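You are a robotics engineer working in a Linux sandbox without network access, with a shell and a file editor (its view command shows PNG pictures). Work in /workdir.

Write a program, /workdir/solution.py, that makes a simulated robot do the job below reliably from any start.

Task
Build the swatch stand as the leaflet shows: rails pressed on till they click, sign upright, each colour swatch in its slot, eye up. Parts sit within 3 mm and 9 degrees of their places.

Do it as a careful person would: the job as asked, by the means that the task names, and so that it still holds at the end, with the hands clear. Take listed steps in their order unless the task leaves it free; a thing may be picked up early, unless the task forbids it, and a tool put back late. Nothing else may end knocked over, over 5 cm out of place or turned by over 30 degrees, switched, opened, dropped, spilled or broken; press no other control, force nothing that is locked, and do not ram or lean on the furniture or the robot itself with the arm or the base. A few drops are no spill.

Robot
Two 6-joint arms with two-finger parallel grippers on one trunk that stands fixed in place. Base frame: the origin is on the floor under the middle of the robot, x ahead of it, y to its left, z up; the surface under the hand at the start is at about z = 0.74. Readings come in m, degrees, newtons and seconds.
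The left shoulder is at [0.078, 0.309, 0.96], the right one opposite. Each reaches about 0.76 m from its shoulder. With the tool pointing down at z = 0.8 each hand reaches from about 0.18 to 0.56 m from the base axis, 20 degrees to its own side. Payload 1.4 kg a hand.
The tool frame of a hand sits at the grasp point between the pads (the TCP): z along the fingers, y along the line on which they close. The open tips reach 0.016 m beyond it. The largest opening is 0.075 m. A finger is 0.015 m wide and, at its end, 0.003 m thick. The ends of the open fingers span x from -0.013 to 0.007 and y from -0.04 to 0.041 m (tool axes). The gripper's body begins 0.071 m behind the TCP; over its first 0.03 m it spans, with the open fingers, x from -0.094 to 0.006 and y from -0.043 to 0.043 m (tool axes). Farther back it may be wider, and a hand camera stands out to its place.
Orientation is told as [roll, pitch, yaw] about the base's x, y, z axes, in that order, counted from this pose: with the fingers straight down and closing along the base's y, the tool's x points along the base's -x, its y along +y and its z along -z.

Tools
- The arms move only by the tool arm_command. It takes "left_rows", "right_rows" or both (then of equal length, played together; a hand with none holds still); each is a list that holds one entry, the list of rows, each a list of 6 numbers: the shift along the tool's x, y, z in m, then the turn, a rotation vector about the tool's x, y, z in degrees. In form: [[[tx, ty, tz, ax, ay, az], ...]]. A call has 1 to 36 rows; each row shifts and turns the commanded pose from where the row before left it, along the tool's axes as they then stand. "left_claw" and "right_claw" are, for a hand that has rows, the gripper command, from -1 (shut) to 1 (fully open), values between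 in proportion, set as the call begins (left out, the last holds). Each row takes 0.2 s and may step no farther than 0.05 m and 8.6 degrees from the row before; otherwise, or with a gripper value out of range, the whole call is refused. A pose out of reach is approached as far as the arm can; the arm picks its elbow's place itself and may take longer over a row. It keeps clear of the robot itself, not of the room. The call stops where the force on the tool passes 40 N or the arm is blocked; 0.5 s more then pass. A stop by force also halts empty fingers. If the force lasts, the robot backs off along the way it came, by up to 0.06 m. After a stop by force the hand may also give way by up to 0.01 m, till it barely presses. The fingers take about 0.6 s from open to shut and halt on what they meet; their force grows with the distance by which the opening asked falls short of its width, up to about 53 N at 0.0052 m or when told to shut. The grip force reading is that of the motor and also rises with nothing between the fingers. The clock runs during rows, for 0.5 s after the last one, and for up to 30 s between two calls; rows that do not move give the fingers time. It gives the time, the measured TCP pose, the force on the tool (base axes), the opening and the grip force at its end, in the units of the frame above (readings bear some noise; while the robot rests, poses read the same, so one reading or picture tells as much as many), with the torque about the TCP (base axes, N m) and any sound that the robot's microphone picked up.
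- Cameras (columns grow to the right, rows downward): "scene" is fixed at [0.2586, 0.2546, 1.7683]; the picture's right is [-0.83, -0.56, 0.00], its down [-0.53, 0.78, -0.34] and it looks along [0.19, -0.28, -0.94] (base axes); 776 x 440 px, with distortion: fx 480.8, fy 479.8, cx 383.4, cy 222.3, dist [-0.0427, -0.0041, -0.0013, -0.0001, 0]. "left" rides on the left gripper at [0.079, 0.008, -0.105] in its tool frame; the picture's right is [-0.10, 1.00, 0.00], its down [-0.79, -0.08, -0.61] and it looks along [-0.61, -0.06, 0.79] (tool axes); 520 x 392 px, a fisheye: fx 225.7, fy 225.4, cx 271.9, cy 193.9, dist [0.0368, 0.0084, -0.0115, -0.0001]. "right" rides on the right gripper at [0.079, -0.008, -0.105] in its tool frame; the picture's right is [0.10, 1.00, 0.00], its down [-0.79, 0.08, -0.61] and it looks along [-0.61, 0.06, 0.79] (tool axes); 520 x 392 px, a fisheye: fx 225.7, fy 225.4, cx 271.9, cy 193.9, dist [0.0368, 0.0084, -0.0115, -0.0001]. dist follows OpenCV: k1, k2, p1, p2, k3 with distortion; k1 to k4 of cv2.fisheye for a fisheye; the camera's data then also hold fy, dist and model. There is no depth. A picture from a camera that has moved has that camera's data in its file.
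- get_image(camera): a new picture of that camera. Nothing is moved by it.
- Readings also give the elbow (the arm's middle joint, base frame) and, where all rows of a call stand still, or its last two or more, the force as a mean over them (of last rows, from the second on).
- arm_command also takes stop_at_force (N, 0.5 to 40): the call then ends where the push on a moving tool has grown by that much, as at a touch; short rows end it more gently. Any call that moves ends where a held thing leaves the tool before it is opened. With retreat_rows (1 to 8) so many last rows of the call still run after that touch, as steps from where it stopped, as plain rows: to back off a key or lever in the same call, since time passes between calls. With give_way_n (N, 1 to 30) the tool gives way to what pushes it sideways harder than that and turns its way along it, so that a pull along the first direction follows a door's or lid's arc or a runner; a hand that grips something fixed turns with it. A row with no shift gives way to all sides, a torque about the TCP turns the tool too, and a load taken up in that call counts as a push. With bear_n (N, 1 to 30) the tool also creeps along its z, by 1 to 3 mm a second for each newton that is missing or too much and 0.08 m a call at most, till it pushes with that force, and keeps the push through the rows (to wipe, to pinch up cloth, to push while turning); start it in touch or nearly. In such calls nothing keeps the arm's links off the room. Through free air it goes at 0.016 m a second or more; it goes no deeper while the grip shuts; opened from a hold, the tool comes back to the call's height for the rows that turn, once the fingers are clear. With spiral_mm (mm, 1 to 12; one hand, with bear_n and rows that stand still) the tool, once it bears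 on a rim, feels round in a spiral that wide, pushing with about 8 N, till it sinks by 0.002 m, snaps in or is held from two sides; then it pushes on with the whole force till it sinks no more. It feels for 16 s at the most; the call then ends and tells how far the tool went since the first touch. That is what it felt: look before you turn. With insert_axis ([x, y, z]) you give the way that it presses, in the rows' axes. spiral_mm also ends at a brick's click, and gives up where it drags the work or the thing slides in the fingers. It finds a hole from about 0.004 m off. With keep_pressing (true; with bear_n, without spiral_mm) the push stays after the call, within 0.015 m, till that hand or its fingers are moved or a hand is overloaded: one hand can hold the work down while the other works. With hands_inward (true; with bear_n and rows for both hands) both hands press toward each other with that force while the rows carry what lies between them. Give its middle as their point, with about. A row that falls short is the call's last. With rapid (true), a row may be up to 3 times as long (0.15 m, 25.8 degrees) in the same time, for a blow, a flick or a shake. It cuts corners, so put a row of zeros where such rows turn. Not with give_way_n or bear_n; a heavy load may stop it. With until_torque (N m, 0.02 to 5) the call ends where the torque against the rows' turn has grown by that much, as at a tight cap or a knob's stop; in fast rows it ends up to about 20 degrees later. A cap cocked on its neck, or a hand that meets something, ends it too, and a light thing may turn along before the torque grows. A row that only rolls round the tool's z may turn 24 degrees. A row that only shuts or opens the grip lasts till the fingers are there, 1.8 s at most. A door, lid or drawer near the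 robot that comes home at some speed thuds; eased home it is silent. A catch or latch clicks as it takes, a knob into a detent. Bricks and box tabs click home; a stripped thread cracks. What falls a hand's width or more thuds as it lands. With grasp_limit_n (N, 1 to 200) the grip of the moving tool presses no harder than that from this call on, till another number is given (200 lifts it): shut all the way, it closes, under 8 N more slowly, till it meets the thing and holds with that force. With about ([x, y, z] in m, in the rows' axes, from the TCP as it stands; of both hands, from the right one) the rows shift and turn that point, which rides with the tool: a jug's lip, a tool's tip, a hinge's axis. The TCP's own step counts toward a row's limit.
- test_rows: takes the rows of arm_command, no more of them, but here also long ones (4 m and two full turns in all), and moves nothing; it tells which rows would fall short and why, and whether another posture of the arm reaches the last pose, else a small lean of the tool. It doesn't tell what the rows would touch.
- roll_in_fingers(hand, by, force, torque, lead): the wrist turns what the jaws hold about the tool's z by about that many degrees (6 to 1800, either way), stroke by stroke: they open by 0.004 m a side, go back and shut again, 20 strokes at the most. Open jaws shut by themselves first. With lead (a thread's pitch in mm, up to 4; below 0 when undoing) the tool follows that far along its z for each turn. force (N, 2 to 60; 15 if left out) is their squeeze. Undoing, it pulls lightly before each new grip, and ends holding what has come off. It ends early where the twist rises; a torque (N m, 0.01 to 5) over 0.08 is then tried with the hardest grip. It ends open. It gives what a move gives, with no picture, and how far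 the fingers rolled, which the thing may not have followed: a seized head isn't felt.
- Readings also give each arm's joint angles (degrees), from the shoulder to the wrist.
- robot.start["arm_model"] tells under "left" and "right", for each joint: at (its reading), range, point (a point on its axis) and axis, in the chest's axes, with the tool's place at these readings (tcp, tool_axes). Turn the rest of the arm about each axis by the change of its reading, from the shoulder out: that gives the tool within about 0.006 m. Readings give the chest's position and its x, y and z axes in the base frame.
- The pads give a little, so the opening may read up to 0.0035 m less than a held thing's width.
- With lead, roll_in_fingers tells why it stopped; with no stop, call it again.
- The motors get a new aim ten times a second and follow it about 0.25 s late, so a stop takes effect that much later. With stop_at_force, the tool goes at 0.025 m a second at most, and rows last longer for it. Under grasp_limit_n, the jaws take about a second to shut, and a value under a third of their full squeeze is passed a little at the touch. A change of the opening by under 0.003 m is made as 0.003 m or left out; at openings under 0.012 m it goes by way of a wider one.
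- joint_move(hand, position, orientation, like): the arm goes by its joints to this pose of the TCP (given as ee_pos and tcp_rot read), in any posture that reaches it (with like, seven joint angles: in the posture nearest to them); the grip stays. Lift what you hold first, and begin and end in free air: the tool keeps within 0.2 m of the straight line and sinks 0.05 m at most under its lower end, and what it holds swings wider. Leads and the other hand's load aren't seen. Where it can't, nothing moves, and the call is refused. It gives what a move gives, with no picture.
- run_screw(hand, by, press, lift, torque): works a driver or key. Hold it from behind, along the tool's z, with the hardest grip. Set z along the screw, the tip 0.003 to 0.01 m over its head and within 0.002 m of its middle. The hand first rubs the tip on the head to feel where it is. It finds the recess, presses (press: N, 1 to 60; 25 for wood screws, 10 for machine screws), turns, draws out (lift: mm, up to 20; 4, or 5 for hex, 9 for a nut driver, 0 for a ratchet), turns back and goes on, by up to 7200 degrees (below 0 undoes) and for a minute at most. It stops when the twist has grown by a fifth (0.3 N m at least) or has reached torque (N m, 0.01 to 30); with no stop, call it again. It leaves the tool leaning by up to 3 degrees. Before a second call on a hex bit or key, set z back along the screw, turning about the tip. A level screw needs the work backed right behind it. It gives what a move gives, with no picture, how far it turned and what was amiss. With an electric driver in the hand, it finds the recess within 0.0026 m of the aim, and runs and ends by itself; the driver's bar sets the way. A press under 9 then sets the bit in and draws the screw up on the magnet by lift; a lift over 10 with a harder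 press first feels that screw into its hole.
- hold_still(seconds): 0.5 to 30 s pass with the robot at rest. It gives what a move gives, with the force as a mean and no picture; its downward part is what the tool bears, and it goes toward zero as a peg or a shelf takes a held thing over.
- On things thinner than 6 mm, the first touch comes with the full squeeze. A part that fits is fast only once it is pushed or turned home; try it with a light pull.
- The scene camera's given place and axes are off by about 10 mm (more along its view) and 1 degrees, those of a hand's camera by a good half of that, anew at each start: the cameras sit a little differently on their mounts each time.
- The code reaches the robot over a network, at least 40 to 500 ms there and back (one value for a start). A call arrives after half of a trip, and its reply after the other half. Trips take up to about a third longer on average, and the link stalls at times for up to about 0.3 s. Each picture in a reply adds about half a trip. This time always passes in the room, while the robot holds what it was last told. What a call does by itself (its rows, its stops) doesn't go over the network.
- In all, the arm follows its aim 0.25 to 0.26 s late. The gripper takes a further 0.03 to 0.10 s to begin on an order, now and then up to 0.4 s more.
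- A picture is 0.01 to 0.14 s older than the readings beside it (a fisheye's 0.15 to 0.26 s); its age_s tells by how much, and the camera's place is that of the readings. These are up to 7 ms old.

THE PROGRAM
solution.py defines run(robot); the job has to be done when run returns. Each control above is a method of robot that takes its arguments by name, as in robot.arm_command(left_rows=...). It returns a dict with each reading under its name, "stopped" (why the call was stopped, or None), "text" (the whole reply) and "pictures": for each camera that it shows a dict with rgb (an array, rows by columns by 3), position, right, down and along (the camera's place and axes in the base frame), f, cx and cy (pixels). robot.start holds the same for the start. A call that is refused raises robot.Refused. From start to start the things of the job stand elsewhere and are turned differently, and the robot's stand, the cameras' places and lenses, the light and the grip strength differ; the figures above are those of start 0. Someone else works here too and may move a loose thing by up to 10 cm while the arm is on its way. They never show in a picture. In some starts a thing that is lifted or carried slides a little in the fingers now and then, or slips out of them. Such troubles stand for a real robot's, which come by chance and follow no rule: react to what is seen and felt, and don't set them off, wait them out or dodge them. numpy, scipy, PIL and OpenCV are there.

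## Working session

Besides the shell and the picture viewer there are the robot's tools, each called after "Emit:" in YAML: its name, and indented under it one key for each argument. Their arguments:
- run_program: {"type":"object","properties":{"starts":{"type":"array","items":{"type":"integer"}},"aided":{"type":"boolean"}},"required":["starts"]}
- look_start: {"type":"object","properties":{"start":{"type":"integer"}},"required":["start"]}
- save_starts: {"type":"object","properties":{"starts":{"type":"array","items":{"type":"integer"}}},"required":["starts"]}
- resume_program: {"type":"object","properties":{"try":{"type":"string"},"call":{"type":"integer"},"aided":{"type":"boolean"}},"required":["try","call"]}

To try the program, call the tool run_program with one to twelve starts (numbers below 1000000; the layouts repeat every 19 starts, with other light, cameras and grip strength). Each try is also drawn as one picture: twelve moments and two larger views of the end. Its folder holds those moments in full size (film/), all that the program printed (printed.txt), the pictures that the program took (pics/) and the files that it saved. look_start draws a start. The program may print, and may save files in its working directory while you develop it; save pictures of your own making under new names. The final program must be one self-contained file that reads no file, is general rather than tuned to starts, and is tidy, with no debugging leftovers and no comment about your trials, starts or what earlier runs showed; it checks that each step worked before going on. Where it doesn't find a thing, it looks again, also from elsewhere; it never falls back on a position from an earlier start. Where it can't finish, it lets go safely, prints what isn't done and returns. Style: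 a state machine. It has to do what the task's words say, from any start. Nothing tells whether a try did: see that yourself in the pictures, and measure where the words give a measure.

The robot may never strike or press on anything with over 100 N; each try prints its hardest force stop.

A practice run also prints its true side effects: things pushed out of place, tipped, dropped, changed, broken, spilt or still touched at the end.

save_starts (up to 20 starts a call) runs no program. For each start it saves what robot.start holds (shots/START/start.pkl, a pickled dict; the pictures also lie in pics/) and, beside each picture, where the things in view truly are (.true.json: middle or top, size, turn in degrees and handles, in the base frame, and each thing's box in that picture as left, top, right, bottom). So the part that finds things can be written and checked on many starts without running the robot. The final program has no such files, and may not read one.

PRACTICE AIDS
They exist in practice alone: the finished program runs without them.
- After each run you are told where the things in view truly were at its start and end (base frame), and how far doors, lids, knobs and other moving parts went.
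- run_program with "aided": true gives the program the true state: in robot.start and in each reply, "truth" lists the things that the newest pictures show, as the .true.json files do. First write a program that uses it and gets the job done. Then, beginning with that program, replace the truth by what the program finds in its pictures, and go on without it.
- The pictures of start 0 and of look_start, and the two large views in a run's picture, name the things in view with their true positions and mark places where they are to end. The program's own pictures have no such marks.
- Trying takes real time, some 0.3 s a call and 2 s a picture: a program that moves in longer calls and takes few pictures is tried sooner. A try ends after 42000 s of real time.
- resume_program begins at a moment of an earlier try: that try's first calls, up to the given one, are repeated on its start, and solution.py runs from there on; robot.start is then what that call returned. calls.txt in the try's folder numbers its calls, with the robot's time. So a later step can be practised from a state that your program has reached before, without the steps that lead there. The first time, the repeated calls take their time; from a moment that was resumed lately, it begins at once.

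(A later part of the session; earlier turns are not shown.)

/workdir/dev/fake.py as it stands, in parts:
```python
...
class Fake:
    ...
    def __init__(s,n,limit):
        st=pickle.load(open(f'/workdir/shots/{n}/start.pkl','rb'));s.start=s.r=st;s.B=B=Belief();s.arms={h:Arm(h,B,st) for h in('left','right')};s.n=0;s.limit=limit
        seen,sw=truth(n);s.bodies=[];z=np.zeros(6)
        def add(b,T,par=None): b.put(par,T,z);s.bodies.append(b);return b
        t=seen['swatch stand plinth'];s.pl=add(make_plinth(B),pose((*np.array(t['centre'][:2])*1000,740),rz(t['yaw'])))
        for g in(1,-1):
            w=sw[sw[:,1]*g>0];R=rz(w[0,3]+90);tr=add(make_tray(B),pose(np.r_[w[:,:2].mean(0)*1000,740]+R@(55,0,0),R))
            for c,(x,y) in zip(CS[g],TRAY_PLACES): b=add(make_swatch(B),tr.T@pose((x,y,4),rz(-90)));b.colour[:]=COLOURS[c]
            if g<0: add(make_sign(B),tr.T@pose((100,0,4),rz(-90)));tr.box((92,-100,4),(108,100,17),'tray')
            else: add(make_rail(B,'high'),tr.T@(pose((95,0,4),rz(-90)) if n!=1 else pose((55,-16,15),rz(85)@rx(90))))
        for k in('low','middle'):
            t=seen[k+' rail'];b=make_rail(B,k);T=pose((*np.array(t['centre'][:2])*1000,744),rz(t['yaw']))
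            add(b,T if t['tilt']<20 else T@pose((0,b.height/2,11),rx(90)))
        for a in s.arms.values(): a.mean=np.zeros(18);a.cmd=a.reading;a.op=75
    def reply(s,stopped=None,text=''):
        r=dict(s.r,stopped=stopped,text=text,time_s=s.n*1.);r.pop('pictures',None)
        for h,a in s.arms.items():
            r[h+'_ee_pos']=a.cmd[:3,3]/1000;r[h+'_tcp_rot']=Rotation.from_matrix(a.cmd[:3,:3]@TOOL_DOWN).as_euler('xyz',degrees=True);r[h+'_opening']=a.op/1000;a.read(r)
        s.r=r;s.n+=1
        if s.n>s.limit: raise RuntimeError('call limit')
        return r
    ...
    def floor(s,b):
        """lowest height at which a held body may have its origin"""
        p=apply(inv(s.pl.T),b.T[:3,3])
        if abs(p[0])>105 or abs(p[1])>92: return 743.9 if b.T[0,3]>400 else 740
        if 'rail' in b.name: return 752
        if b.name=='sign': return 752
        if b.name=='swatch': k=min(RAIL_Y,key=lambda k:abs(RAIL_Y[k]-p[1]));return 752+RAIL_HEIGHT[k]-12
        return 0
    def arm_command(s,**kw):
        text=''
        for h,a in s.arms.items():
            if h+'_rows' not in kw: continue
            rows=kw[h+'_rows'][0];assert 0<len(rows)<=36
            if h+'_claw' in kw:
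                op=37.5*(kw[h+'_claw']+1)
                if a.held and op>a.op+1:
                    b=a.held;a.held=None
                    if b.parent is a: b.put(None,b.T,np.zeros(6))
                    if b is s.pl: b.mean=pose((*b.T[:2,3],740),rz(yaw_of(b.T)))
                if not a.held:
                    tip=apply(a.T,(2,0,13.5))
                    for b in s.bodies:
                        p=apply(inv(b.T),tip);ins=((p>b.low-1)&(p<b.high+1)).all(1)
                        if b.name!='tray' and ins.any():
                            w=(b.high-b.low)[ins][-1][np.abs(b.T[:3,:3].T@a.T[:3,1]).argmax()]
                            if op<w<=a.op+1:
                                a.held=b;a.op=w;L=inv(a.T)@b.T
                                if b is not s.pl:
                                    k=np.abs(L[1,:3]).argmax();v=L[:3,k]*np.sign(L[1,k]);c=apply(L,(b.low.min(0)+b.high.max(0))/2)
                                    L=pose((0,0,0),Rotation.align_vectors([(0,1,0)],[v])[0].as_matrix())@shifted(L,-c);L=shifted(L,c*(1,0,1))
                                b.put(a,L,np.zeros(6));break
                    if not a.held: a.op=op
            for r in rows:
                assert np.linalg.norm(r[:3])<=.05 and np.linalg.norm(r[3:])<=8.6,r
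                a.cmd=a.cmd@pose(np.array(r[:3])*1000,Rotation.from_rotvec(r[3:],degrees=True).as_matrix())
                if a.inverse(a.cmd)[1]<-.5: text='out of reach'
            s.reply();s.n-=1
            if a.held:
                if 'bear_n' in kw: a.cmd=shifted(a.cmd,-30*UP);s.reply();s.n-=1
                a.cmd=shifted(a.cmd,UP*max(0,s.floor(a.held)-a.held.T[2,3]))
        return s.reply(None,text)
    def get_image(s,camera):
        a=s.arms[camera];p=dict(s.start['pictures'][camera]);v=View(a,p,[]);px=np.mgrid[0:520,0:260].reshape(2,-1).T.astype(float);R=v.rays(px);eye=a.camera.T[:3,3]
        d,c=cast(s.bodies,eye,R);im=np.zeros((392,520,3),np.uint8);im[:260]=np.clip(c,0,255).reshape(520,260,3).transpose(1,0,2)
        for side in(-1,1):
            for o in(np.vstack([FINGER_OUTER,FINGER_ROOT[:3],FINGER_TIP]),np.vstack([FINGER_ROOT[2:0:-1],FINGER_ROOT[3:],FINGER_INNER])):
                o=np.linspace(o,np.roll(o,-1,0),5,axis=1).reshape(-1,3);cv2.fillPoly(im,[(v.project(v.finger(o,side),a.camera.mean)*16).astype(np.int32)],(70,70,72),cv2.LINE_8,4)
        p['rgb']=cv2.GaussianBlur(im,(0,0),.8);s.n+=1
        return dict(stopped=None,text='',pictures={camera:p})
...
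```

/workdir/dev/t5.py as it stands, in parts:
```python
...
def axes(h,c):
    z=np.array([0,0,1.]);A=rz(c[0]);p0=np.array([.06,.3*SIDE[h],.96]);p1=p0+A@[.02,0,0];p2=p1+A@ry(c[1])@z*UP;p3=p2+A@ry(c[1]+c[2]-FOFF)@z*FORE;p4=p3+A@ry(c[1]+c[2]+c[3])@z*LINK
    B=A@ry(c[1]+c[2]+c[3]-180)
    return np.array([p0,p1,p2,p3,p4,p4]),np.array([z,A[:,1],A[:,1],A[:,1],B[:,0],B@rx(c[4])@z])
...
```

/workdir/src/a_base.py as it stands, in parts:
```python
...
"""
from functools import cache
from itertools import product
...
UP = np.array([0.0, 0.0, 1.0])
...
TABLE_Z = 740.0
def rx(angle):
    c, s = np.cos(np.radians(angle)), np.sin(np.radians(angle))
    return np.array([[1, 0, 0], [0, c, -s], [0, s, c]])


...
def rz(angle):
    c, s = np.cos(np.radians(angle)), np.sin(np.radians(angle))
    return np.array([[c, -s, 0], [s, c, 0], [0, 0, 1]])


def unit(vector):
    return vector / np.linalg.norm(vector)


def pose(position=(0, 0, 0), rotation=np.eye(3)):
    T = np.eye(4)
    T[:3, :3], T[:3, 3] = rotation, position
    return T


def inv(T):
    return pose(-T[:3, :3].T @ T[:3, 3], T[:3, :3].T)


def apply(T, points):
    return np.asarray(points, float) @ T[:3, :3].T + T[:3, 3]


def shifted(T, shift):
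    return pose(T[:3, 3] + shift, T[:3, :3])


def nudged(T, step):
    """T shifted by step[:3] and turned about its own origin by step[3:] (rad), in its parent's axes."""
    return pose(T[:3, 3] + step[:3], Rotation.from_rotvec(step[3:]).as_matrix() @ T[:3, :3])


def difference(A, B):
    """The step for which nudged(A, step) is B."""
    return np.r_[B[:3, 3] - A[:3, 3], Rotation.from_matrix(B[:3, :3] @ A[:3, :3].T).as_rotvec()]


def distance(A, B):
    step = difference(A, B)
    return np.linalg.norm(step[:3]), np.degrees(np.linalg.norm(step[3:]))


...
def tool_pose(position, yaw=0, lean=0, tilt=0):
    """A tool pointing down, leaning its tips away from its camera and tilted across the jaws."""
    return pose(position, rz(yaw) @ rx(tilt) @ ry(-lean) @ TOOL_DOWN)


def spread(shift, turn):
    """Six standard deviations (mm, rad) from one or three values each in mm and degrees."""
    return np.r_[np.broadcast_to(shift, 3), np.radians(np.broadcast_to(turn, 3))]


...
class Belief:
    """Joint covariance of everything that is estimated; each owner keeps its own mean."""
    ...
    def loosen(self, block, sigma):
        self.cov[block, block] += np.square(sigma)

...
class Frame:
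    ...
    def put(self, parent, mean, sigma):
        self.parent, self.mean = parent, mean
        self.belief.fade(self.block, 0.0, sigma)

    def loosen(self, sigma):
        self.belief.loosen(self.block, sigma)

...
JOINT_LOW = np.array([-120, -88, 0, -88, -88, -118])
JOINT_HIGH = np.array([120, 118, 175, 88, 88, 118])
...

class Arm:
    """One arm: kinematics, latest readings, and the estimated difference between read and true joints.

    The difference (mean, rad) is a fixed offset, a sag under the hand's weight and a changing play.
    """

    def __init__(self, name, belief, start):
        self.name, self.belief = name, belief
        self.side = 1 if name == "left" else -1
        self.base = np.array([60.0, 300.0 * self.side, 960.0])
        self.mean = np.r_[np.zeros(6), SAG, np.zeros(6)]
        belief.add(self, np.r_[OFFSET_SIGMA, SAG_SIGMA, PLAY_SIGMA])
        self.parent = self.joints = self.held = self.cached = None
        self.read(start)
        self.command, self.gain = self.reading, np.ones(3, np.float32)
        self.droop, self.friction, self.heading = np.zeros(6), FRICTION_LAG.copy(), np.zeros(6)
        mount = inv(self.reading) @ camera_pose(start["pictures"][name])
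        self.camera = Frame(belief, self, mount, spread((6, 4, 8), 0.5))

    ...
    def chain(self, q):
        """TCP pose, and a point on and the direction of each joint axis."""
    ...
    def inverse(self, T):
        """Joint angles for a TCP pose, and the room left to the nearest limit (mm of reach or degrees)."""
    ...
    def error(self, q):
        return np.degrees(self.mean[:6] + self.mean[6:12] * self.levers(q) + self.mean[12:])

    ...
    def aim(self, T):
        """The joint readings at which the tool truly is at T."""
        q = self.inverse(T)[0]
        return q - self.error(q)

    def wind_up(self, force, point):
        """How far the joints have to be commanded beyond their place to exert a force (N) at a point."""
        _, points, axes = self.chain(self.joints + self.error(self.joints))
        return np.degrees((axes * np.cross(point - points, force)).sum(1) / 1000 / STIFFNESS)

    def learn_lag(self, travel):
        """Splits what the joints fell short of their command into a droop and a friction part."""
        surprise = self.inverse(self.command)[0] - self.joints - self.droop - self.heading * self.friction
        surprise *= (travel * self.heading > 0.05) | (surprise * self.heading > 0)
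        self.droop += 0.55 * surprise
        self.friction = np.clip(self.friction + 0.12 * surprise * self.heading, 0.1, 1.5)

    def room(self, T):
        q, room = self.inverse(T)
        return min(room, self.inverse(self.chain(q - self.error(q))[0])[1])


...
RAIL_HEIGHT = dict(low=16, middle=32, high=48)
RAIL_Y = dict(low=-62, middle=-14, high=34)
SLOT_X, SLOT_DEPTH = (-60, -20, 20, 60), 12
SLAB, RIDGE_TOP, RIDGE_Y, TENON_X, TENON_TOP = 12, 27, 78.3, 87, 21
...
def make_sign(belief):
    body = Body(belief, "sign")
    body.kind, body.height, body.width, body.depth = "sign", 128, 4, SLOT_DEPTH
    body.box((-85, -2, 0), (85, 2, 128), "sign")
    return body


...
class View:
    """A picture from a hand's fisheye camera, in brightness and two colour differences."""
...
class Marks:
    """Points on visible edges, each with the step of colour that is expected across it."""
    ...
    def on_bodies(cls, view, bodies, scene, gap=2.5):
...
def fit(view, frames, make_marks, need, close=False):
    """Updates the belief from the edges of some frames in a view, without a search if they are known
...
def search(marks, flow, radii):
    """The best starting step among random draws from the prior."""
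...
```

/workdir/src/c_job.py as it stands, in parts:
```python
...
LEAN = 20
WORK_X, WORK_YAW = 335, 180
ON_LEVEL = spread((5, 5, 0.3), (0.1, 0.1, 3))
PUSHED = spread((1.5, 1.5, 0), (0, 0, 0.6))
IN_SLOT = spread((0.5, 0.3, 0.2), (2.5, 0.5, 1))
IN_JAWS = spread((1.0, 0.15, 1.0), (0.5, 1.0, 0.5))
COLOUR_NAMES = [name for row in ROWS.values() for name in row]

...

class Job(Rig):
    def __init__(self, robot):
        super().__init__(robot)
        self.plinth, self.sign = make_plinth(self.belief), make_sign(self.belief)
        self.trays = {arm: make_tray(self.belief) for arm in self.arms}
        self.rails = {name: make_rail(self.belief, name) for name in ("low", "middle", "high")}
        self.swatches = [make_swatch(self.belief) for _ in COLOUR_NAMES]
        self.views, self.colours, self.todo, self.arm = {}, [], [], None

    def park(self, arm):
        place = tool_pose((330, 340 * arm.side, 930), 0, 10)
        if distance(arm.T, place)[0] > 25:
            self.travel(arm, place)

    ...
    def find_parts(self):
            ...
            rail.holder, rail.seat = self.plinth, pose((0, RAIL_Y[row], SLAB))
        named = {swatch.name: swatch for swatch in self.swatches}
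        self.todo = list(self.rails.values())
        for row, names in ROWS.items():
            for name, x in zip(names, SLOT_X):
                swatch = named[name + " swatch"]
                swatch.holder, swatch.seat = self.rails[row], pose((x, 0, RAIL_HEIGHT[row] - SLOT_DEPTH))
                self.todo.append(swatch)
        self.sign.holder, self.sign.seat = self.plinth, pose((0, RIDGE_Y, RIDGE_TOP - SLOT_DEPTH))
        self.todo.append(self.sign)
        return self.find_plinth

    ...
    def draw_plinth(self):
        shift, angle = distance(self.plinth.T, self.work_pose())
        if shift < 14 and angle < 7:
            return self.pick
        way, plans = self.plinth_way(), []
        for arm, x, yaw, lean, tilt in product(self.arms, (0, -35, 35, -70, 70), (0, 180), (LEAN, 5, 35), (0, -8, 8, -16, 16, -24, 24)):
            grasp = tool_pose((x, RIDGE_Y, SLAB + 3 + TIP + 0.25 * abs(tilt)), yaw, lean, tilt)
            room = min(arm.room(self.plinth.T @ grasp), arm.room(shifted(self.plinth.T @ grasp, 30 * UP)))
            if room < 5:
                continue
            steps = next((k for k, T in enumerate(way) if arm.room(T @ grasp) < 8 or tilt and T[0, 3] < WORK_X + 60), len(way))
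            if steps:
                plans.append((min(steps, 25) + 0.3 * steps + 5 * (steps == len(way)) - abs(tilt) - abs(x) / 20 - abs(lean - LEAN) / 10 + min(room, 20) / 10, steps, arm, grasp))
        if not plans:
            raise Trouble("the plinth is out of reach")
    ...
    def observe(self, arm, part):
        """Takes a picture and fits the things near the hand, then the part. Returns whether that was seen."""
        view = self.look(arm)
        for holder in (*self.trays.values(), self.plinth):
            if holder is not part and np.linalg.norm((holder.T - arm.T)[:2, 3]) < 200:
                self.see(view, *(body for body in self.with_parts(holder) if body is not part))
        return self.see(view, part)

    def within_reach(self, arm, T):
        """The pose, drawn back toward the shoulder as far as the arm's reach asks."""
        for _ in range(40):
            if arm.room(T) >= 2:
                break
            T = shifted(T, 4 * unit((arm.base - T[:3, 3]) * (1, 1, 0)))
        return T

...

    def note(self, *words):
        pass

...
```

```bash
cd /workdir; grep -h 'play' runs/010_start0/say.txt | tail -4 | cut -c1-120; python3 - <<'E'
p='src/a_base.py';s=open(p).read()
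s=s.replace('''        q, room = self.inverse(T)
        return min(room, self.inverse(self.chain(q - self.error(q))[0])[1])
''','''        """The least margin of a true tool pose to the joint limits, the reach and the robot's own frame."""
        q, room = self.inverse(T)
        if room < -10:
            return room
        read = self.chain(q - self.error(q))[0]
        return min(room, self.inverse(read)[1], frame_room(read))
''')
s=s.replace('''class Arm:
''','''def frame_room(T):
    """How far the hand's camera is in front of or above the robot's frame."""
    x, _, z = apply(T, (79, 0, -105))
    return max(x - 200, z - 870)


class Arm:
''')
s=s.replace("SLOT_X, SLOT_DEPTH = (-60, -20, 20, 60), 12","SLOT_X, SLOT_DEPTH, RIDGE_DEPTH = (-60, -20, 20, 60), 10, 12")
s=s.replace('"sign", 128, 4, SLOT_DEPTH','"sign", 128, 4, RIDGE_DEPTH')
open(p,'w').write(s)
E
cat > src/b_rig.py <<'E'
from a_base import *

# ---------------------------------------------------------------- moving and looking

TIPS = np.array([3.0, 0.0, 14.0])
STILL = [0.0] * 6


class Trouble(Exception):
    """A step did not come out as it should."""


def between(A, B, step, turn):
    """Poses on the straight way from A to B, the last one being B."""
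    shift, angle = distance(A, B)
    count = int(max(1, np.ceil(shift / step), np.ceil(angle / turn)))
    return [nudged(A, difference(A, B) * k / count) for k in range(1, count + 1)]


def row_between(A, B):
    step = inv(A) @ B
    return [*map(float, step[:3, 3] / 1000), *map(float, Rotation.from_matrix(step[:3, :3]).as_rotvec(degrees=True))]


def tips_at(position, yaw=0, lean=0, tilt=0):
    """The tool pose that puts the middle of the fingertips at a place."""
    return tool_pose(position, yaw, lean, tilt) @ pose(-TIPS)


def looking_at(target, yaw, lean=25, reach=200):
    """The tool pose whose camera sees a place well clear of the fingers."""
    return tool_pose(target, yaw, lean) @ pose((0.31 * reach - 79, 0, 105 - 0.95 * reach))


@cache
def gripper_points(opening):
    """Points on the fingers, the gripper's body and its camera, in the tool's axes."""
    points = []
    for z in np.r_[15, 12:-61:-4]:
        rear, front = np.interp(-z, (-15, 24, 60), (-1.5, -38, -72)), np.interp(-z, (-15, -12), (3, 7.4))
        thick = np.interp(-z, (-15, 14, 52, 60), (2.5, 7.6, 23.4, 26))
        points += [(x, side * (opening / 2 + y), z) for x in np.linspace(rear, front, int((front - rear) / 4) + 2)
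                   for y in (0, thick) for side in (-1, 1)]
    points += product(np.linspace(-94, 7, 9), np.linspace(-45, 45, 9), (-66,))
    points += product(np.linspace(55, 100, 4), (-25, 0, 25), (-85,))
    return np.array(points)


def clearance(points, bodies):
    """Least distance from the points to the table and to the boxes of the bodies (below 0: inside)."""
    least = points[:, 2].min() - TABLE_Z
    for body in bodies:
        local = apply(inv(body.T), points)
        local = local[(np.maximum(body.low.min(0) - local, local - body.high.max(0)) < 25).all(1), None]
        if len(local):
            out = np.maximum(body.low - local, local - body.high)
            least = min(least, (np.linalg.norm(np.maximum(out, 0), axis=2) + np.minimum(out.max(2), 0)).min())
    return least


class Rig:
    """The robot's two arms and cameras, and the things that have been found so far."""

    def __init__(self, robot):
        self.robot, self.belief, self.scene, self.unseen = robot, Belief(), [], []
        self.arms = [Arm(name, self.belief, robot.start) for name in ("left", "right")]
        self.reply, self.clicks = robot.start, 0

    def other(self, arm):
        return self.arms[1 - self.arms.index(arm)]

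    def play(self, arm, commands, opening=None, rest=1, **options):
        """Runs an arm through commanded poses. Returns whether it got to the last one."""
        if opening is not None:
            options[arm.name + "_claw"] = float(np.clip(opening / 37.5 - 1, -1, 1))
        poses = [arm.command]
        for T in commands:
            poses += between(poses[-1], T, 48, 8.4)
        poses += [poses[-1]] * rest
        for first in range(0, len(poses) - 1, 36):
            some = poses[first:first + 37]
            rows = [STILL if A is B else row_between(A, B) for A, B in zip(some, some[1:])]
            self.reply = self.robot.arm_command(**{arm.name + "_rows": [rows]}, **options)
            arrived = self.take_reply(arm, some)
            if not arrived:
                break
        if arm.held and opening is None and arm.opening < arm.grip_width / 2:
            arm.held.put(None, arm.held.T, np.zeros(6))
            arm.held = None
            raise Trouble("a part slipped out of the fingers")
        return arrived

    def take_reply(self, arm, poses):
        """Notes the readings, any click, and the pose that the arm is now commanded to."""
        for each in self.arms:
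            each.read(self.reply)
        self.clicks += bool(re.search("heard:.*(snap|click)", self.reply["text"]))
        short = re.search(r"out of reach.*?row (\d+).*?short by ([\d.]+) m and ([\d.]+)", self.reply["text"])
        if self.reply["stopped"]:
            arm.command, arm.heading = arm.reading, np.zeros(6)
        elif short:
            A, B = poses[int(short[1]) - 1], poses[int(short[1])]
            shift, angle = distance(A, B)
            missing = (1000 * float(short[2]) + 5 * float(short[3])) / (shift + 5 * angle + 1e-6)
            arm.command = nudged(A, difference(A, B) * max(0, 1 - missing))
        else:
            arm.command = poses[-1]
        return not (self.reply["stopped"] or short)

    def move(self, arm, *targets, pace=30, free=True, **options):
        """Takes the true tool through the targets on straight lines, leading each joint by its friction."""
        poses, commands, start = [arm.T], [], arm.joints
        for T in targets:
            poses += between(poses[-1], T, pace, pace / 5)
        joints = start
        for T in poses[1:]:
            goal = arm.aim(T)
            arm.heading = np.where(np.abs(goal - joints) > 0.04, np.sign(goal - joints), arm.heading)
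            commands.append(arm.commanded(goal + arm.heading * arm.friction))
            start, joints = joints, goal
        arrived = self.play(arm, commands, **options)
        if arrived and free:
            arm.learn_lag(arm.joints - start)
        return arrived

    def push(self, arm, forces):
        """Presses the fingertips straight down with each force (N) in turn."""
        commands = [arm.commanded(arm.joints + arm.wind_up(-force * UP, apply(arm.T, TIPS))) for force in forces]
        self.play(arm, [shifted(T, (max(0, 2 - frame_room(T)), 0, 0)) for T in commands])
        arm.heading = np.zeros(6)

    def outline(self, arm, opening):
        """Points on a gripper and on what it holds, in the tool's axes."""
        load = [apply(arm.held.mean, arm.held.points[::6])] if arm.held else []
        return np.vstack([gripper_points(round(opening)), *load])

    def obstacles(self, arm):
        return [body for body in self.scene + self.unseen if body is not arm.held]

    def travel(self, arm, goal, opening=None):
        """Goes to a pose by the joints, as far over and in front of the things on the table as needed."""
        points, things, plans = self.outline(arm, max(opening or 0, arm.opening)), self.obstacles(arm), []
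        start = arm.T
        enough = min(20, *(clearance(apply(T, points), things) - 2 for T in (start, goal)))
        for rise, back in sorted(product((0, 30, 60, 100), (0, 50, 100, 160)), key=sum):
            top = max(start[2, 3], goal[2, 3]) + rise
            stops = [shifted(T, (-np.clip(T[0, 3] - 380, 0, back), 0, top - T[2, 3])) for T in (start, goal)] if rise + back else []
            if any(arm.room(T) < 1 for T in stops):
                continue
            joints = [arm.inverse(T)[0] for T in (start, *stops, goal)]
            way = [arm.chain(q)[0] for a, b in zip(joints, joints[1:])
                   for q in np.linspace(a, b, int(np.abs(b - a).max() / 4) + 2)[1:]][:-1] + [goal]
            plans.append((min(min(clearance(apply(T, points), things), 20 + frame_room(T)) for T in way), way))
            if plans[-1][0] >= enough:
                break
        if not self.move(arm, *max(plans, key=lambda plan: plan[0])[1], pace=45, opening=opening):
            raise Trouble("the arm was stopped on its way")

    def within_reach(self, arm, T):
        """The pose, drawn back toward the shoulder as far as the arm's reach asks."""
        for _ in range(40):
            if arm.inverse(T)[1] >= 2 and arm.inverse(arm.chain(arm.aim(T))[0])[1] >= 2:
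                break
            T = shifted(T, 4 * unit((arm.base - T[:3, 3]) * (1, 1, 0)))
        return T

    def settle(self, arm, T, within=1.0, tries=3):
        """Repeats a move until the readings are at its goal."""
        for _ in range(tries):
            shift, angle = distance(arm.T, T)
            if shift < within and angle < within / 2:
                return
            self.move(arm, T)

    def grip(self, arm, opening, **options):
        self.play(arm, [], opening, rest=1, **options)

    def look(self, arm):
        return View(arm, self.robot.get_image(camera=arm.name)["pictures"][arm.name], self.scene)

    def see(self, view, *bodies, need=0.4):
        return fit(view, bodies, lambda: Marks.on_bodies(view, bodies, self.scene), need) >= need
E
python3 - <<'E'
p='src/a_base.py';s=open(p).read()
s=s.replace("from functools import cache","import re\nfrom functools import cache")
s=s.replace('''    def wind_up(''','''    def commanded(self, q):
        """The pose to command so that the joints come to these readings."""
        return self.chain(np.clip(q + self.droop, np.maximum(JOINT_LOW, (-180, -180, 20, -180, -180, -180)), JOINT_HIGH))[0]

    def wind_up(''')
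s=s.replace("self.parent = self.joints = self.held = self.cached = None","self.parent = self.joints = self.held = self.grip_width = self.cached = None")
open(p,'w').write(s)

p='src/c_job.py';s=open(p).read()
s=s.replace("WORK_X, WORK_YAW = 335, 180","WORK_X, WORK_YAW = 375, 180").replace("RIDGE_TOP - SLOT_DEPTH","RIDGE_TOP - RIDGE_DEPTH")
s=s.replace("grasp = tool_pose((x, RIDGE_Y, SLAB + 3 + TIP + 0.25 * abs(tilt)), yaw, lean, tilt)","grasp = tips_at((x, RIDGE_Y, SLAB + 3.5 + 0.2 * abs(tilt)), yaw, lean, tilt)")
i=s.index("    def within_reach");j=s.index("    def note(")
s=s[:i]+'''    def grasps(self, part):
        """Ways to take a part from above, cheapest first: cost, place, bite, yaw, lean and tilt."""
        if part.kind == "rail":
            deepest = min(rest_frame(part)[2] - 3, 22)
            places = dict.fromkeys((-GIVER_X, GIVER_X), 0) if lying(part) else {x: abs(x) / 10 for x in (0, -30, 30, -60, 60)}
        else:
            deepest, places = dict(swatch=14, sign=16)[part.kind], {0: 0}
        return sorted((places[x] + abs(tilt) / 2 + abs(lean - LEAN) / 8 + 12 * (deepest / bite - 1), x, bite, yaw, lean, tilt)
                      for x, bite, yaw, lean, tilt in product(places, np.linspace(deepest, 3, 6), (0, 180), (LEAN, 5, -10), range(-33, 34, 3)))

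    def serves(self, arm, part, grasp):
        """Whether a grasp (in the part's axes) suits what comes after it."""
        if lying(part):
            return grasp[0, 3] * grasp[0, 0] < 0 and grasp[2, 1] * arm.side < 0
        return part.kind == "rail" or (part.holder.T @ grasp)[0, 0] < 0

    def plan_grasp(self, part):
        """The best grasp of a part that is within reach and clear of its neighbours."""
        rest, width, height = rest_frame(part)
        best, least, things = None, np.inf, self.scene + self.unseen
        for (cost, x, bite, yaw, lean, tilt), arm in product(self.grasps(part), self.arms):
            if cost >= least:
                break
            grasp = Grasp(arm, part, rest @ tips_at((x, 0, height - bite), yaw, lean, tilt),
                          rest[:3, :3] @ rz(yaw) @ rx(tilt) @ UP, width, bite < 7 or abs(x) > 30 and not lying(part))
            way = [grasp.before(step) for step in (0, 10, 25)]
            if not self.serves(arm, part, grasp.T) or min(arm.room(way[0]), arm.room(way[2])) < 3:
                continue
            for opening in np.minimum(width + np.array([16, 10, 24]), 75):
                gap = min(clearance(apply(T, gripper_points(opening)), things) for T in way)
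                total = cost + 4 * max(0, 2.5 - gap) ** 2 + 0.2 * max(0, 6 - gap) + max(0, 3 - arm.room(way[0]) / 10)
                if gap > 0 and total < least:
                    best, least, grasp.opening, grasp.info = grasp, total, opening, (x, bite, yaw, lean, tilt, gap)
        if not best:
            raise Trouble("there is no way to take the " + part.name)
        self.note("grasp", part.name, least, best.arm.name, best.opening, np.round(best.info, 1))
        return best

    def close_in(self, grasp, far=60):
        """Brings the open jaws around a part, guided by pictures."""
        arm, part = grasp.arm, grasp.part
        self.travel(arm, self.within_reach(arm, grasp.before(far)), grasp.opening)
        if not self.observe(arm, part):
            raise Trouble(f"the {part.name} is not where it was")
        self.move(arm, grasp.before(25))
        self.observe(arm, part)
        self.settle(arm, grasp.before(25), 2.5, 1)
        self.move(arm, grasp.before(0), pace=10)
        self.observe(arm, part)
        self.settle(arm, grasp.before(0), 1.5, 2)

    def take(self, grasp):
        """Shuts the jaws, which sets the part's faces along their own."""
        arm, part = grasp.arm, grasp.part
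        self.grip(arm, 0)
        if not grasp.width - 3 < arm.opening < grasp.width + 6:
            raise Trouble(f"the {part.name} is not between the fingers")
        T = inv(arm.T) @ part.T
        face = T[:3, np.abs(T[1, :3]).argmax()]
        turn = Rotation.align_vectors([(0, 1, 0)], [face * np.sign(face[1])])[0].as_matrix()
        T = shifted(pose(rotation=turn) @ shifted(T, -TIPS), TIPS)
        T[1, 3] -= apply(T, (0, 0, part.height / 2))[1]
        part.put(arm, T, IN_JAWS)
        arm.held, arm.grip_width = part, grasp.width

    def let_go(self, arm, holder, sigma):
        part, arm.held = arm.held, None
        part.put(holder, inv(holder.T) @ part.T if holder else part.T, sigma)
        self.grip(arm, min(arm.grip_width + 14, 75))

    def pick(self):
        if not self.todo:
            return None
        part = self.todo[0]
        grasp = self.plan_grasp(part)
        arm = self.arm = grasp.arm
        self.park(self.other(arm))
        self.close_in(grasp)
        self.take(grasp)
        if grasp.poor:
            return self.pull_free
        start, was_lying = arm.T, lying(part)
        self.move(arm, self.within_reach(arm, shifted(start, 18 * UP)), pace=6, free=False)
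        self.move(arm, self.within_reach(arm, shifted(start, 65 * UP)))
        self.observe(arm, part)
        return self.hand_over if was_lying else self.carry

    def pull_free(self):
        """Slides a rail that is hemmed in to where the fingers have room beside it."""
        arm, part = self.arm, self.arm.held
        sides = apply(part.T, [(x, y, 5) for x in np.linspace(-99, 99, 23) for y in (-11, 11)])
        shifts = [arm.T[:3, 1] * (1, 1, 0) * step for step in (-30, -20, -12, 12, 20, 30)]
        things = [body for body in self.obstacles(arm)]
        shift = max(shifts, key=lambda shift: min(side_room(sides + shift * share, things) + 30 * (1 - share) for share in (0.4, 0.7, 1)))
        self.move(arm, shifted(arm.T, shift), pace=6, free=False)
        self.let_go(arm, None, ON_LEVEL)
        self.move(arm, self.within_reach(arm, shifted(arm.T, 50 * UP)))
        self.observe(arm, part)
        return self.pick

    def hand_over(self):
        """Turns a rail that lay on its side halfway up and lets the other hand take it by its faces."""
        giver, taker, rail = self.arm, self.other(self.arm), self.arm.held
        along = np.sign(rail.mean[0, 0])
        place = pose((HAND_OVER_X, 0, HAND_OVER_Z), rx(45 * giver.side) @ rz(180 if along > 0 else 0))
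        self.travel(giver, place @ inv(rail.mean))
        self.observe(giver, rail)
        grasp = Grasp(taker, rail, tips_at((-8 * along * -1, 0, rail.height - min(rail.height - 3, 20)), 180 if along > 0 else 0, LEAN), UP, rail.width, False)
        grasp.opening = rail.width + 20
        self.close_in(grasp, 70)
        self.take(grasp)
        giver.held = None
        self.grip(giver, min(giver.grip_width + 24, 75))
        self.move(giver, giver.T @ pose((0, 0, -40)), giver.T @ pose((0, 0, -90)), pace=15)
        self.park(giver)
        self.observe(taker, rail)
        self.arm = taker
        return self.carry

    def over_seat(self, part, height):
        """The tool pose that holds a part this far above its seat."""
        return part.holder.T @ shifted(part.seat, height * UP) @ inv(part.mean)

    def offset(self, part):
        """Shift (mm) and turn (degrees) of a part from its seat, in its holder's axes."""
        step = difference(part.seat, inv(part.holder.T) @ part.T)
        return np.r_[step[:3], np.degrees(step[3:])]

    def carry(self):
        arm, part = self.arm, self.arm.held
        if part.kind == "rail" and self.over_seat(part, 0)[0, 0] > 0:
            part.seat = part.seat @ pose(rotation=rz(180))
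        self.travel(arm, self.over_seat(part, part.depth + 55))
        self.observe(arm, part)
        self.move(arm, self.over_seat(part, part.depth + 15))
        self.observe(arm, part)
        return self.insert

    def insert(self):
        arm, part = self.arm, self.arm.held
        for _ in range(4):
            self.move(arm, self.over_seat(part, part.depth + 3))
            self.observe(arm, part)
            self.note("off", self.offset(part))
            if np.all(np.abs(self.offset(part)[:2]) < (1.0, 0.6)):
                break
        self.move(arm, self.over_seat(part, -2), pace=3, free=False)
        self.note("in", self.offset(part))
        for radius in (1.5, 2.5, 3.5):
            if self.offset(part)[2] < part.depth - 5:
                break
            low = self.over_seat(part, 1)
            self.move(arm, *[shifted(low, rz(angle)[:, 1] * radius) for angle in range(0, 541, 45)], low, free=False)
            self.note("wiggled", self.offset(part))
        self.plinth.loosen(PUSHED)
        if self.offset(part)[2] > part.depth - 5:
            raise Trouble(f"the {part.name} does not go in")
        return self.press if part.kind == "rail" else self.release

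    def press(self):
        arm, clicks = self.arm, self.clicks
        for force in (29, 37):
            self.push(arm, [*np.linspace(5, force, 7), force, force, force / 2, 2])
            if self.clicks > clicks:
                return self.release
        raise Trouble(f"the {arm.held.name} does not click")

    def release(self):
        arm, part = self.arm, self.arm.held
        self.move(arm, self.over_seat(part, 0), free=False)
        self.let_go(arm, part.holder, IN_SLOT)
        if part.kind == "rail":
            part.put(part.holder, part.seat, CLICKED)
        else:
            part.put(part.holder, part.seat, LET_GO)
        self.move(arm, shifted(arm.T, 45 * UP), pace=15)
        return self.check

    def check(self):
        arm, part = self.arm, self.todo[0]
        self.travel(arm, self.within_reach(arm, looking_at(apply(part.T, (0, 0, part.height)), -45)))
        seen = self.observe(arm, part)
        self.note("left", seen, self.offset(part))
        if not seen or np.any(np.abs(self.offset(part)) > (2.2, 2.2, 2.2, 8.5, 5, 5)):
            raise Trouble(f"the {part.name} is not in its place")
        self.todo.remove(part)
        return self.pick

'''+s[j:]
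s=s.replace('''class Job(Rig):''','''def lying(part):
    return abs(part.T[2, 2]) < 0.7


def rest_frame(part):
    """A frame under the middle of a resting part (in its own axes, z up), and its width and height there."""
    if not lying(part):
        return np.eye(4), part.width, part.height
    side = np.sign(part.T[2, 1])
    return pose((0, -side * part.width / 2, part.height / 2), rx(-90 * side)), part.height, part.width


def side_room(points, bodies):
    """Least level distance from the points to anything that rises above them."""
    least = 25.0
    for body in bodies:
        local = apply(inv(body.T), points)[:, None]
        out = np.maximum(body.low - local, local - body.high)
        gaps = np.linalg.norm(np.maximum(out[..., :2], 0), axis=2) + np.minimum(out[..., :2].max(2), 0)
        least = min(least, np.where(out[..., 2] < 0, gaps, least).min())
    return least


class Grasp:
    """A tool pose T in a part's axes, with the way back from it and the width that the jaws will meet."""

    def __init__(self, arm, part, T, back, width, poor):
        self.arm, self.part, self.T, self.back, self.width, self.poor = arm, part, T, back, width, poor
        self.opening = None

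    def before(self, step):
        return self.part.T @ shifted(self.T, self.back * step)


class Job(Rig):''')
s=s.replace("COLOUR_NAMES =","CLICKED = spread(0.4, (0.5, 0.1, 0.15))\nLET_GO = spread((0.6, 0.4, 3), (3, 1, 1))\nGIVER_X, HAND_OVER_X, HAND_OVER_Z = 55, 420, 900\nCOLOUR_NAMES =")
open(p,'w').write(s)
E
cat > solution.py <<'E'
import sys;sys.path.insert(0,'/workdir/dev')
from devw import run
E
rm dev/resume.txt
python3 - <<'E'
p='/workdir/dev/fake.py';s=open(p).read()
s=s.replace("752+RAIL_HEIGHT[k]-12","752+RAIL_HEIGHT[k]-10").replace("if b.name=='sign': return 752","if b.name=='sign': return 755")
s=s.replace("""                if 'bear_n' in kw: a.cmd=shifted(a.cmd,-30*UP);s.reply();s.n-=1
                a.cmd=shifted(a.cmd,UP*max(0,s.floor(a.held)-a.held.T[2,3]))""","""                if 'rail' in a.held.name and deep: text='heard: snap'""")
s=s.replace("            for r in rows:\n","            deep=0\n            for r in rows:\n").replace("                if a.inverse(a.cmd)[1]<-.5: text='out of reach'","                assert a.inverse(a.cmd)[1]>-.5 and frame_room(a.cmd)>-5,('reach',a.cmd,a.inverse(a.cmd))\n                deep|=a.cmd[2,3]<755 and a.cmd[0,3]<400")
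s=s.replace("                    if b.parent is a: b.put(None,b.T,np.zeros(6))","                    if b.parent is a: b.put(None,shifted(b.T,UP*(s.floor(b)-b.T[2,3])*(b is not s.pl)),np.zeros(6))")
s=s.replace("for a in s.arms.values(): a.mean=np.zeros(18)","for a in s.arms.values(): a.mean=np.zeros(18)")
open(p,'w').write(s)
E
export OMP_NUM_THREADS=1 OPENBLAS_NUM_THREADS=1; (python3 dev/fake.py 4 170 & python3 dev/fake.py 3 110; wait); for n in 4 3; do grep '# [gp]\|!!\|FAIL\|Error\|Trouble\|^end\|left' runs/fake_start$n/say.txt | cut -c1-150 | tail -n +3| head -30; done
```

```text
   165 l play  [443.6 227.6 794. ] F [1.7, -1.3, 2.2] op 3.1  
   183 l play  [357.5 -39.5 842.9] F [0.4, 0.0, 2.3] op 18.0  
   193 r play  [ 436.1 -314.2  793.8] F [0.4, 0.0, 0.7] op 3.1  
   210 r play  [318.9 -39.1 851.5] F [-1.0, -1.9, -0.2] op 18.0  
^^^^^^^^^^^^^^^^^^^^^^^^^^^^^^^^
  File "/workdir/dev/devw.py", line 16, in f
    r=getattr(s.robot,name)(**kw);N[0]+=1;LAST[0]=r
  File "/workdir/dev/fake.py", line 76, in arm_command
    s.reply();s.n-=1
    ~~~~~~~^^
  File "/workdir/dev/fake.py", line 35, in reply
    if s.n>s.limit: raise RuntimeError('call limit')
                    ^^^^^^^^^^^^^^^^^^^^^^^^^^^^^^^^
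RuntimeError: call limit

calls 171
^^^^^^^^^^^^^^^^^^^^^^^^^^^^^^^^
  File "/workdir/dev/devw.py", line 16, in f
    r=getattr(s.robot,name)(**kw);N[0]+=1;LAST[0]=r
  File "/workdir/dev/fake.py", line 76, in arm_command
    s.reply();s.n-=1
    ~~~~~~~^^
  File "/workdir/dev/fake.py", line 35, in reply
    if s.n>s.limit: raise RuntimeError('call limit')
                    ^^^^^^^^^^^^^^^^^^^^^^^^^^^^^^^^
RuntimeError: call limit

calls 111
  # plan left 48 48 [ 2.  78.3 29.7] [-0.3  0.  -0.9]
  # grasp low rail 12.3 left 32 [  0.    9.  180.   20.   -9.    3.6]
  # left True [-0.3  0.2  0.2  0.1  0.  -0. ]
  # grasp middle rail 8.17 right 42 [55.  15.8  0.   5.   3.   4.2]
  # left True [-0.5  0.5  0.3  0.   0.  -0. ]
  # grasp high rail 13.39 left 46 [  0.   22.  180.   20.  -21.    4.8]
  # left True [-0.3  0.5  0.2 -0.   0.  -0.1]
  # grasp white swatch 0.08 right 20 [  0.  14. 180.  20.   0.   8.]
  # left True [-0.3 -0.1  0.2 -0.5 -0.4 -0.2]
  # grasp grey swatch 0.28 left 20 [  0.  14. 180.  20.   0.   8.]
    if s.n>s.limit: raise RuntimeError('call limit')
RuntimeError: call limit
left off [-0.1  0.3 -0.1 -0.1 -0.  -0.1] sag [ 0.  -0.2  0.3  0.3  0.5  0.1] fr [0.1 0.1 0.1 0.1 0.1 0.1] mount [  79.2    6.8 -106.8]
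end 170 t 169.0 cpu 50.52 plinth [375.   41.3 740. ] -179.9
  # plan right 36 49 [-5.6 78.3 28.7] [ 0.6  0.  -0.8]
  # plan left 14 14 [ 2.  78.3 29.7] [-0.3  0.  -0.9]
  # grasp low rail 34.11 left 38 [ 60.    5.  180.   20.   12.    2.2]
  # grasp low rail 6.61 left 32 [  0.   11.  180.   20.   -6.    2.3]
  # left True [-0.2  0.2  0.1 -0.1  0.  -0. ]
  # grasp middle rail 0.04 right 38 [  0.  22. 180.  20.   0.   8.]
    if s.n>s.limit: raise RuntimeError('call limit')
RuntimeError: call limit
left off [-0.1  0.5 -0.5  0.  -0.1 -0. ] sag [ 0.  -0.5  1.2  2.   0.8 -0.1] fr [0.1 0.1 0.1 0.1 0.1 0.1] mount [  79.6    8.4 -106.6]
end 110 t 108.0 cpu 68.55 plinth [374.7  -0.9 740. ] -179.88
```

```bash
cd /workdir; ls; wc -l src/*.py dev/*.py; cat solution.py; ls runs | tail -30
```

```text
dev
k0.py
mont.py
pics
runs
shots
solution.py
src
start0
v
   755 src/a_base.py
   182 src/b_rig.py
   424 src/c_job.py
    16 dev/b1.py
    10 dev/b2.py
    31 dev/b3.py
    78 dev/cal0.py
    81 dev/devw.py
    90 dev/fake.py
    38 dev/h0.py
    25 dev/k1.py
    12 dev/k2.py
    33 dev/kin.py
    16 dev/lm.py
    11 dev/o1.py
    24 dev/o2.py
    32 dev/o3.py
    27 dev/pv.py
    18 dev/q1.py
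    13 dev/q2.py
     8 dev/q3.py
     9 dev/rp.py
    14 dev/t1.py
    15 dev/t2.py
    63 dev/t3.py
    62 dev/t4.py
    26 dev/t5.py
     8 dev/t6.py
    14 dev/t7.py
    51 dev/t8.py
    10 dev/t9.py
    37 dev/vis0.py
   121 dev/vis1.py
    11 dev/z.py
  2365 total
import sys;sys.path.insert(0,'/workdir/dev')
from devw import run
005_start17
005_start3
005_start4
005_start8
006_start0
006_start12
006_start4
006_start7
007_start12
007_start4
007_start7
008_start12
008_start4
008_start7
009_start0
009_start1
009_start11
009_start17
009_start3
009_start4
009_start8
009_start9
010_start0
011_start0
012_start0
013_start0
fake_start0
fake_start3
fake_start4
fake_start7
```

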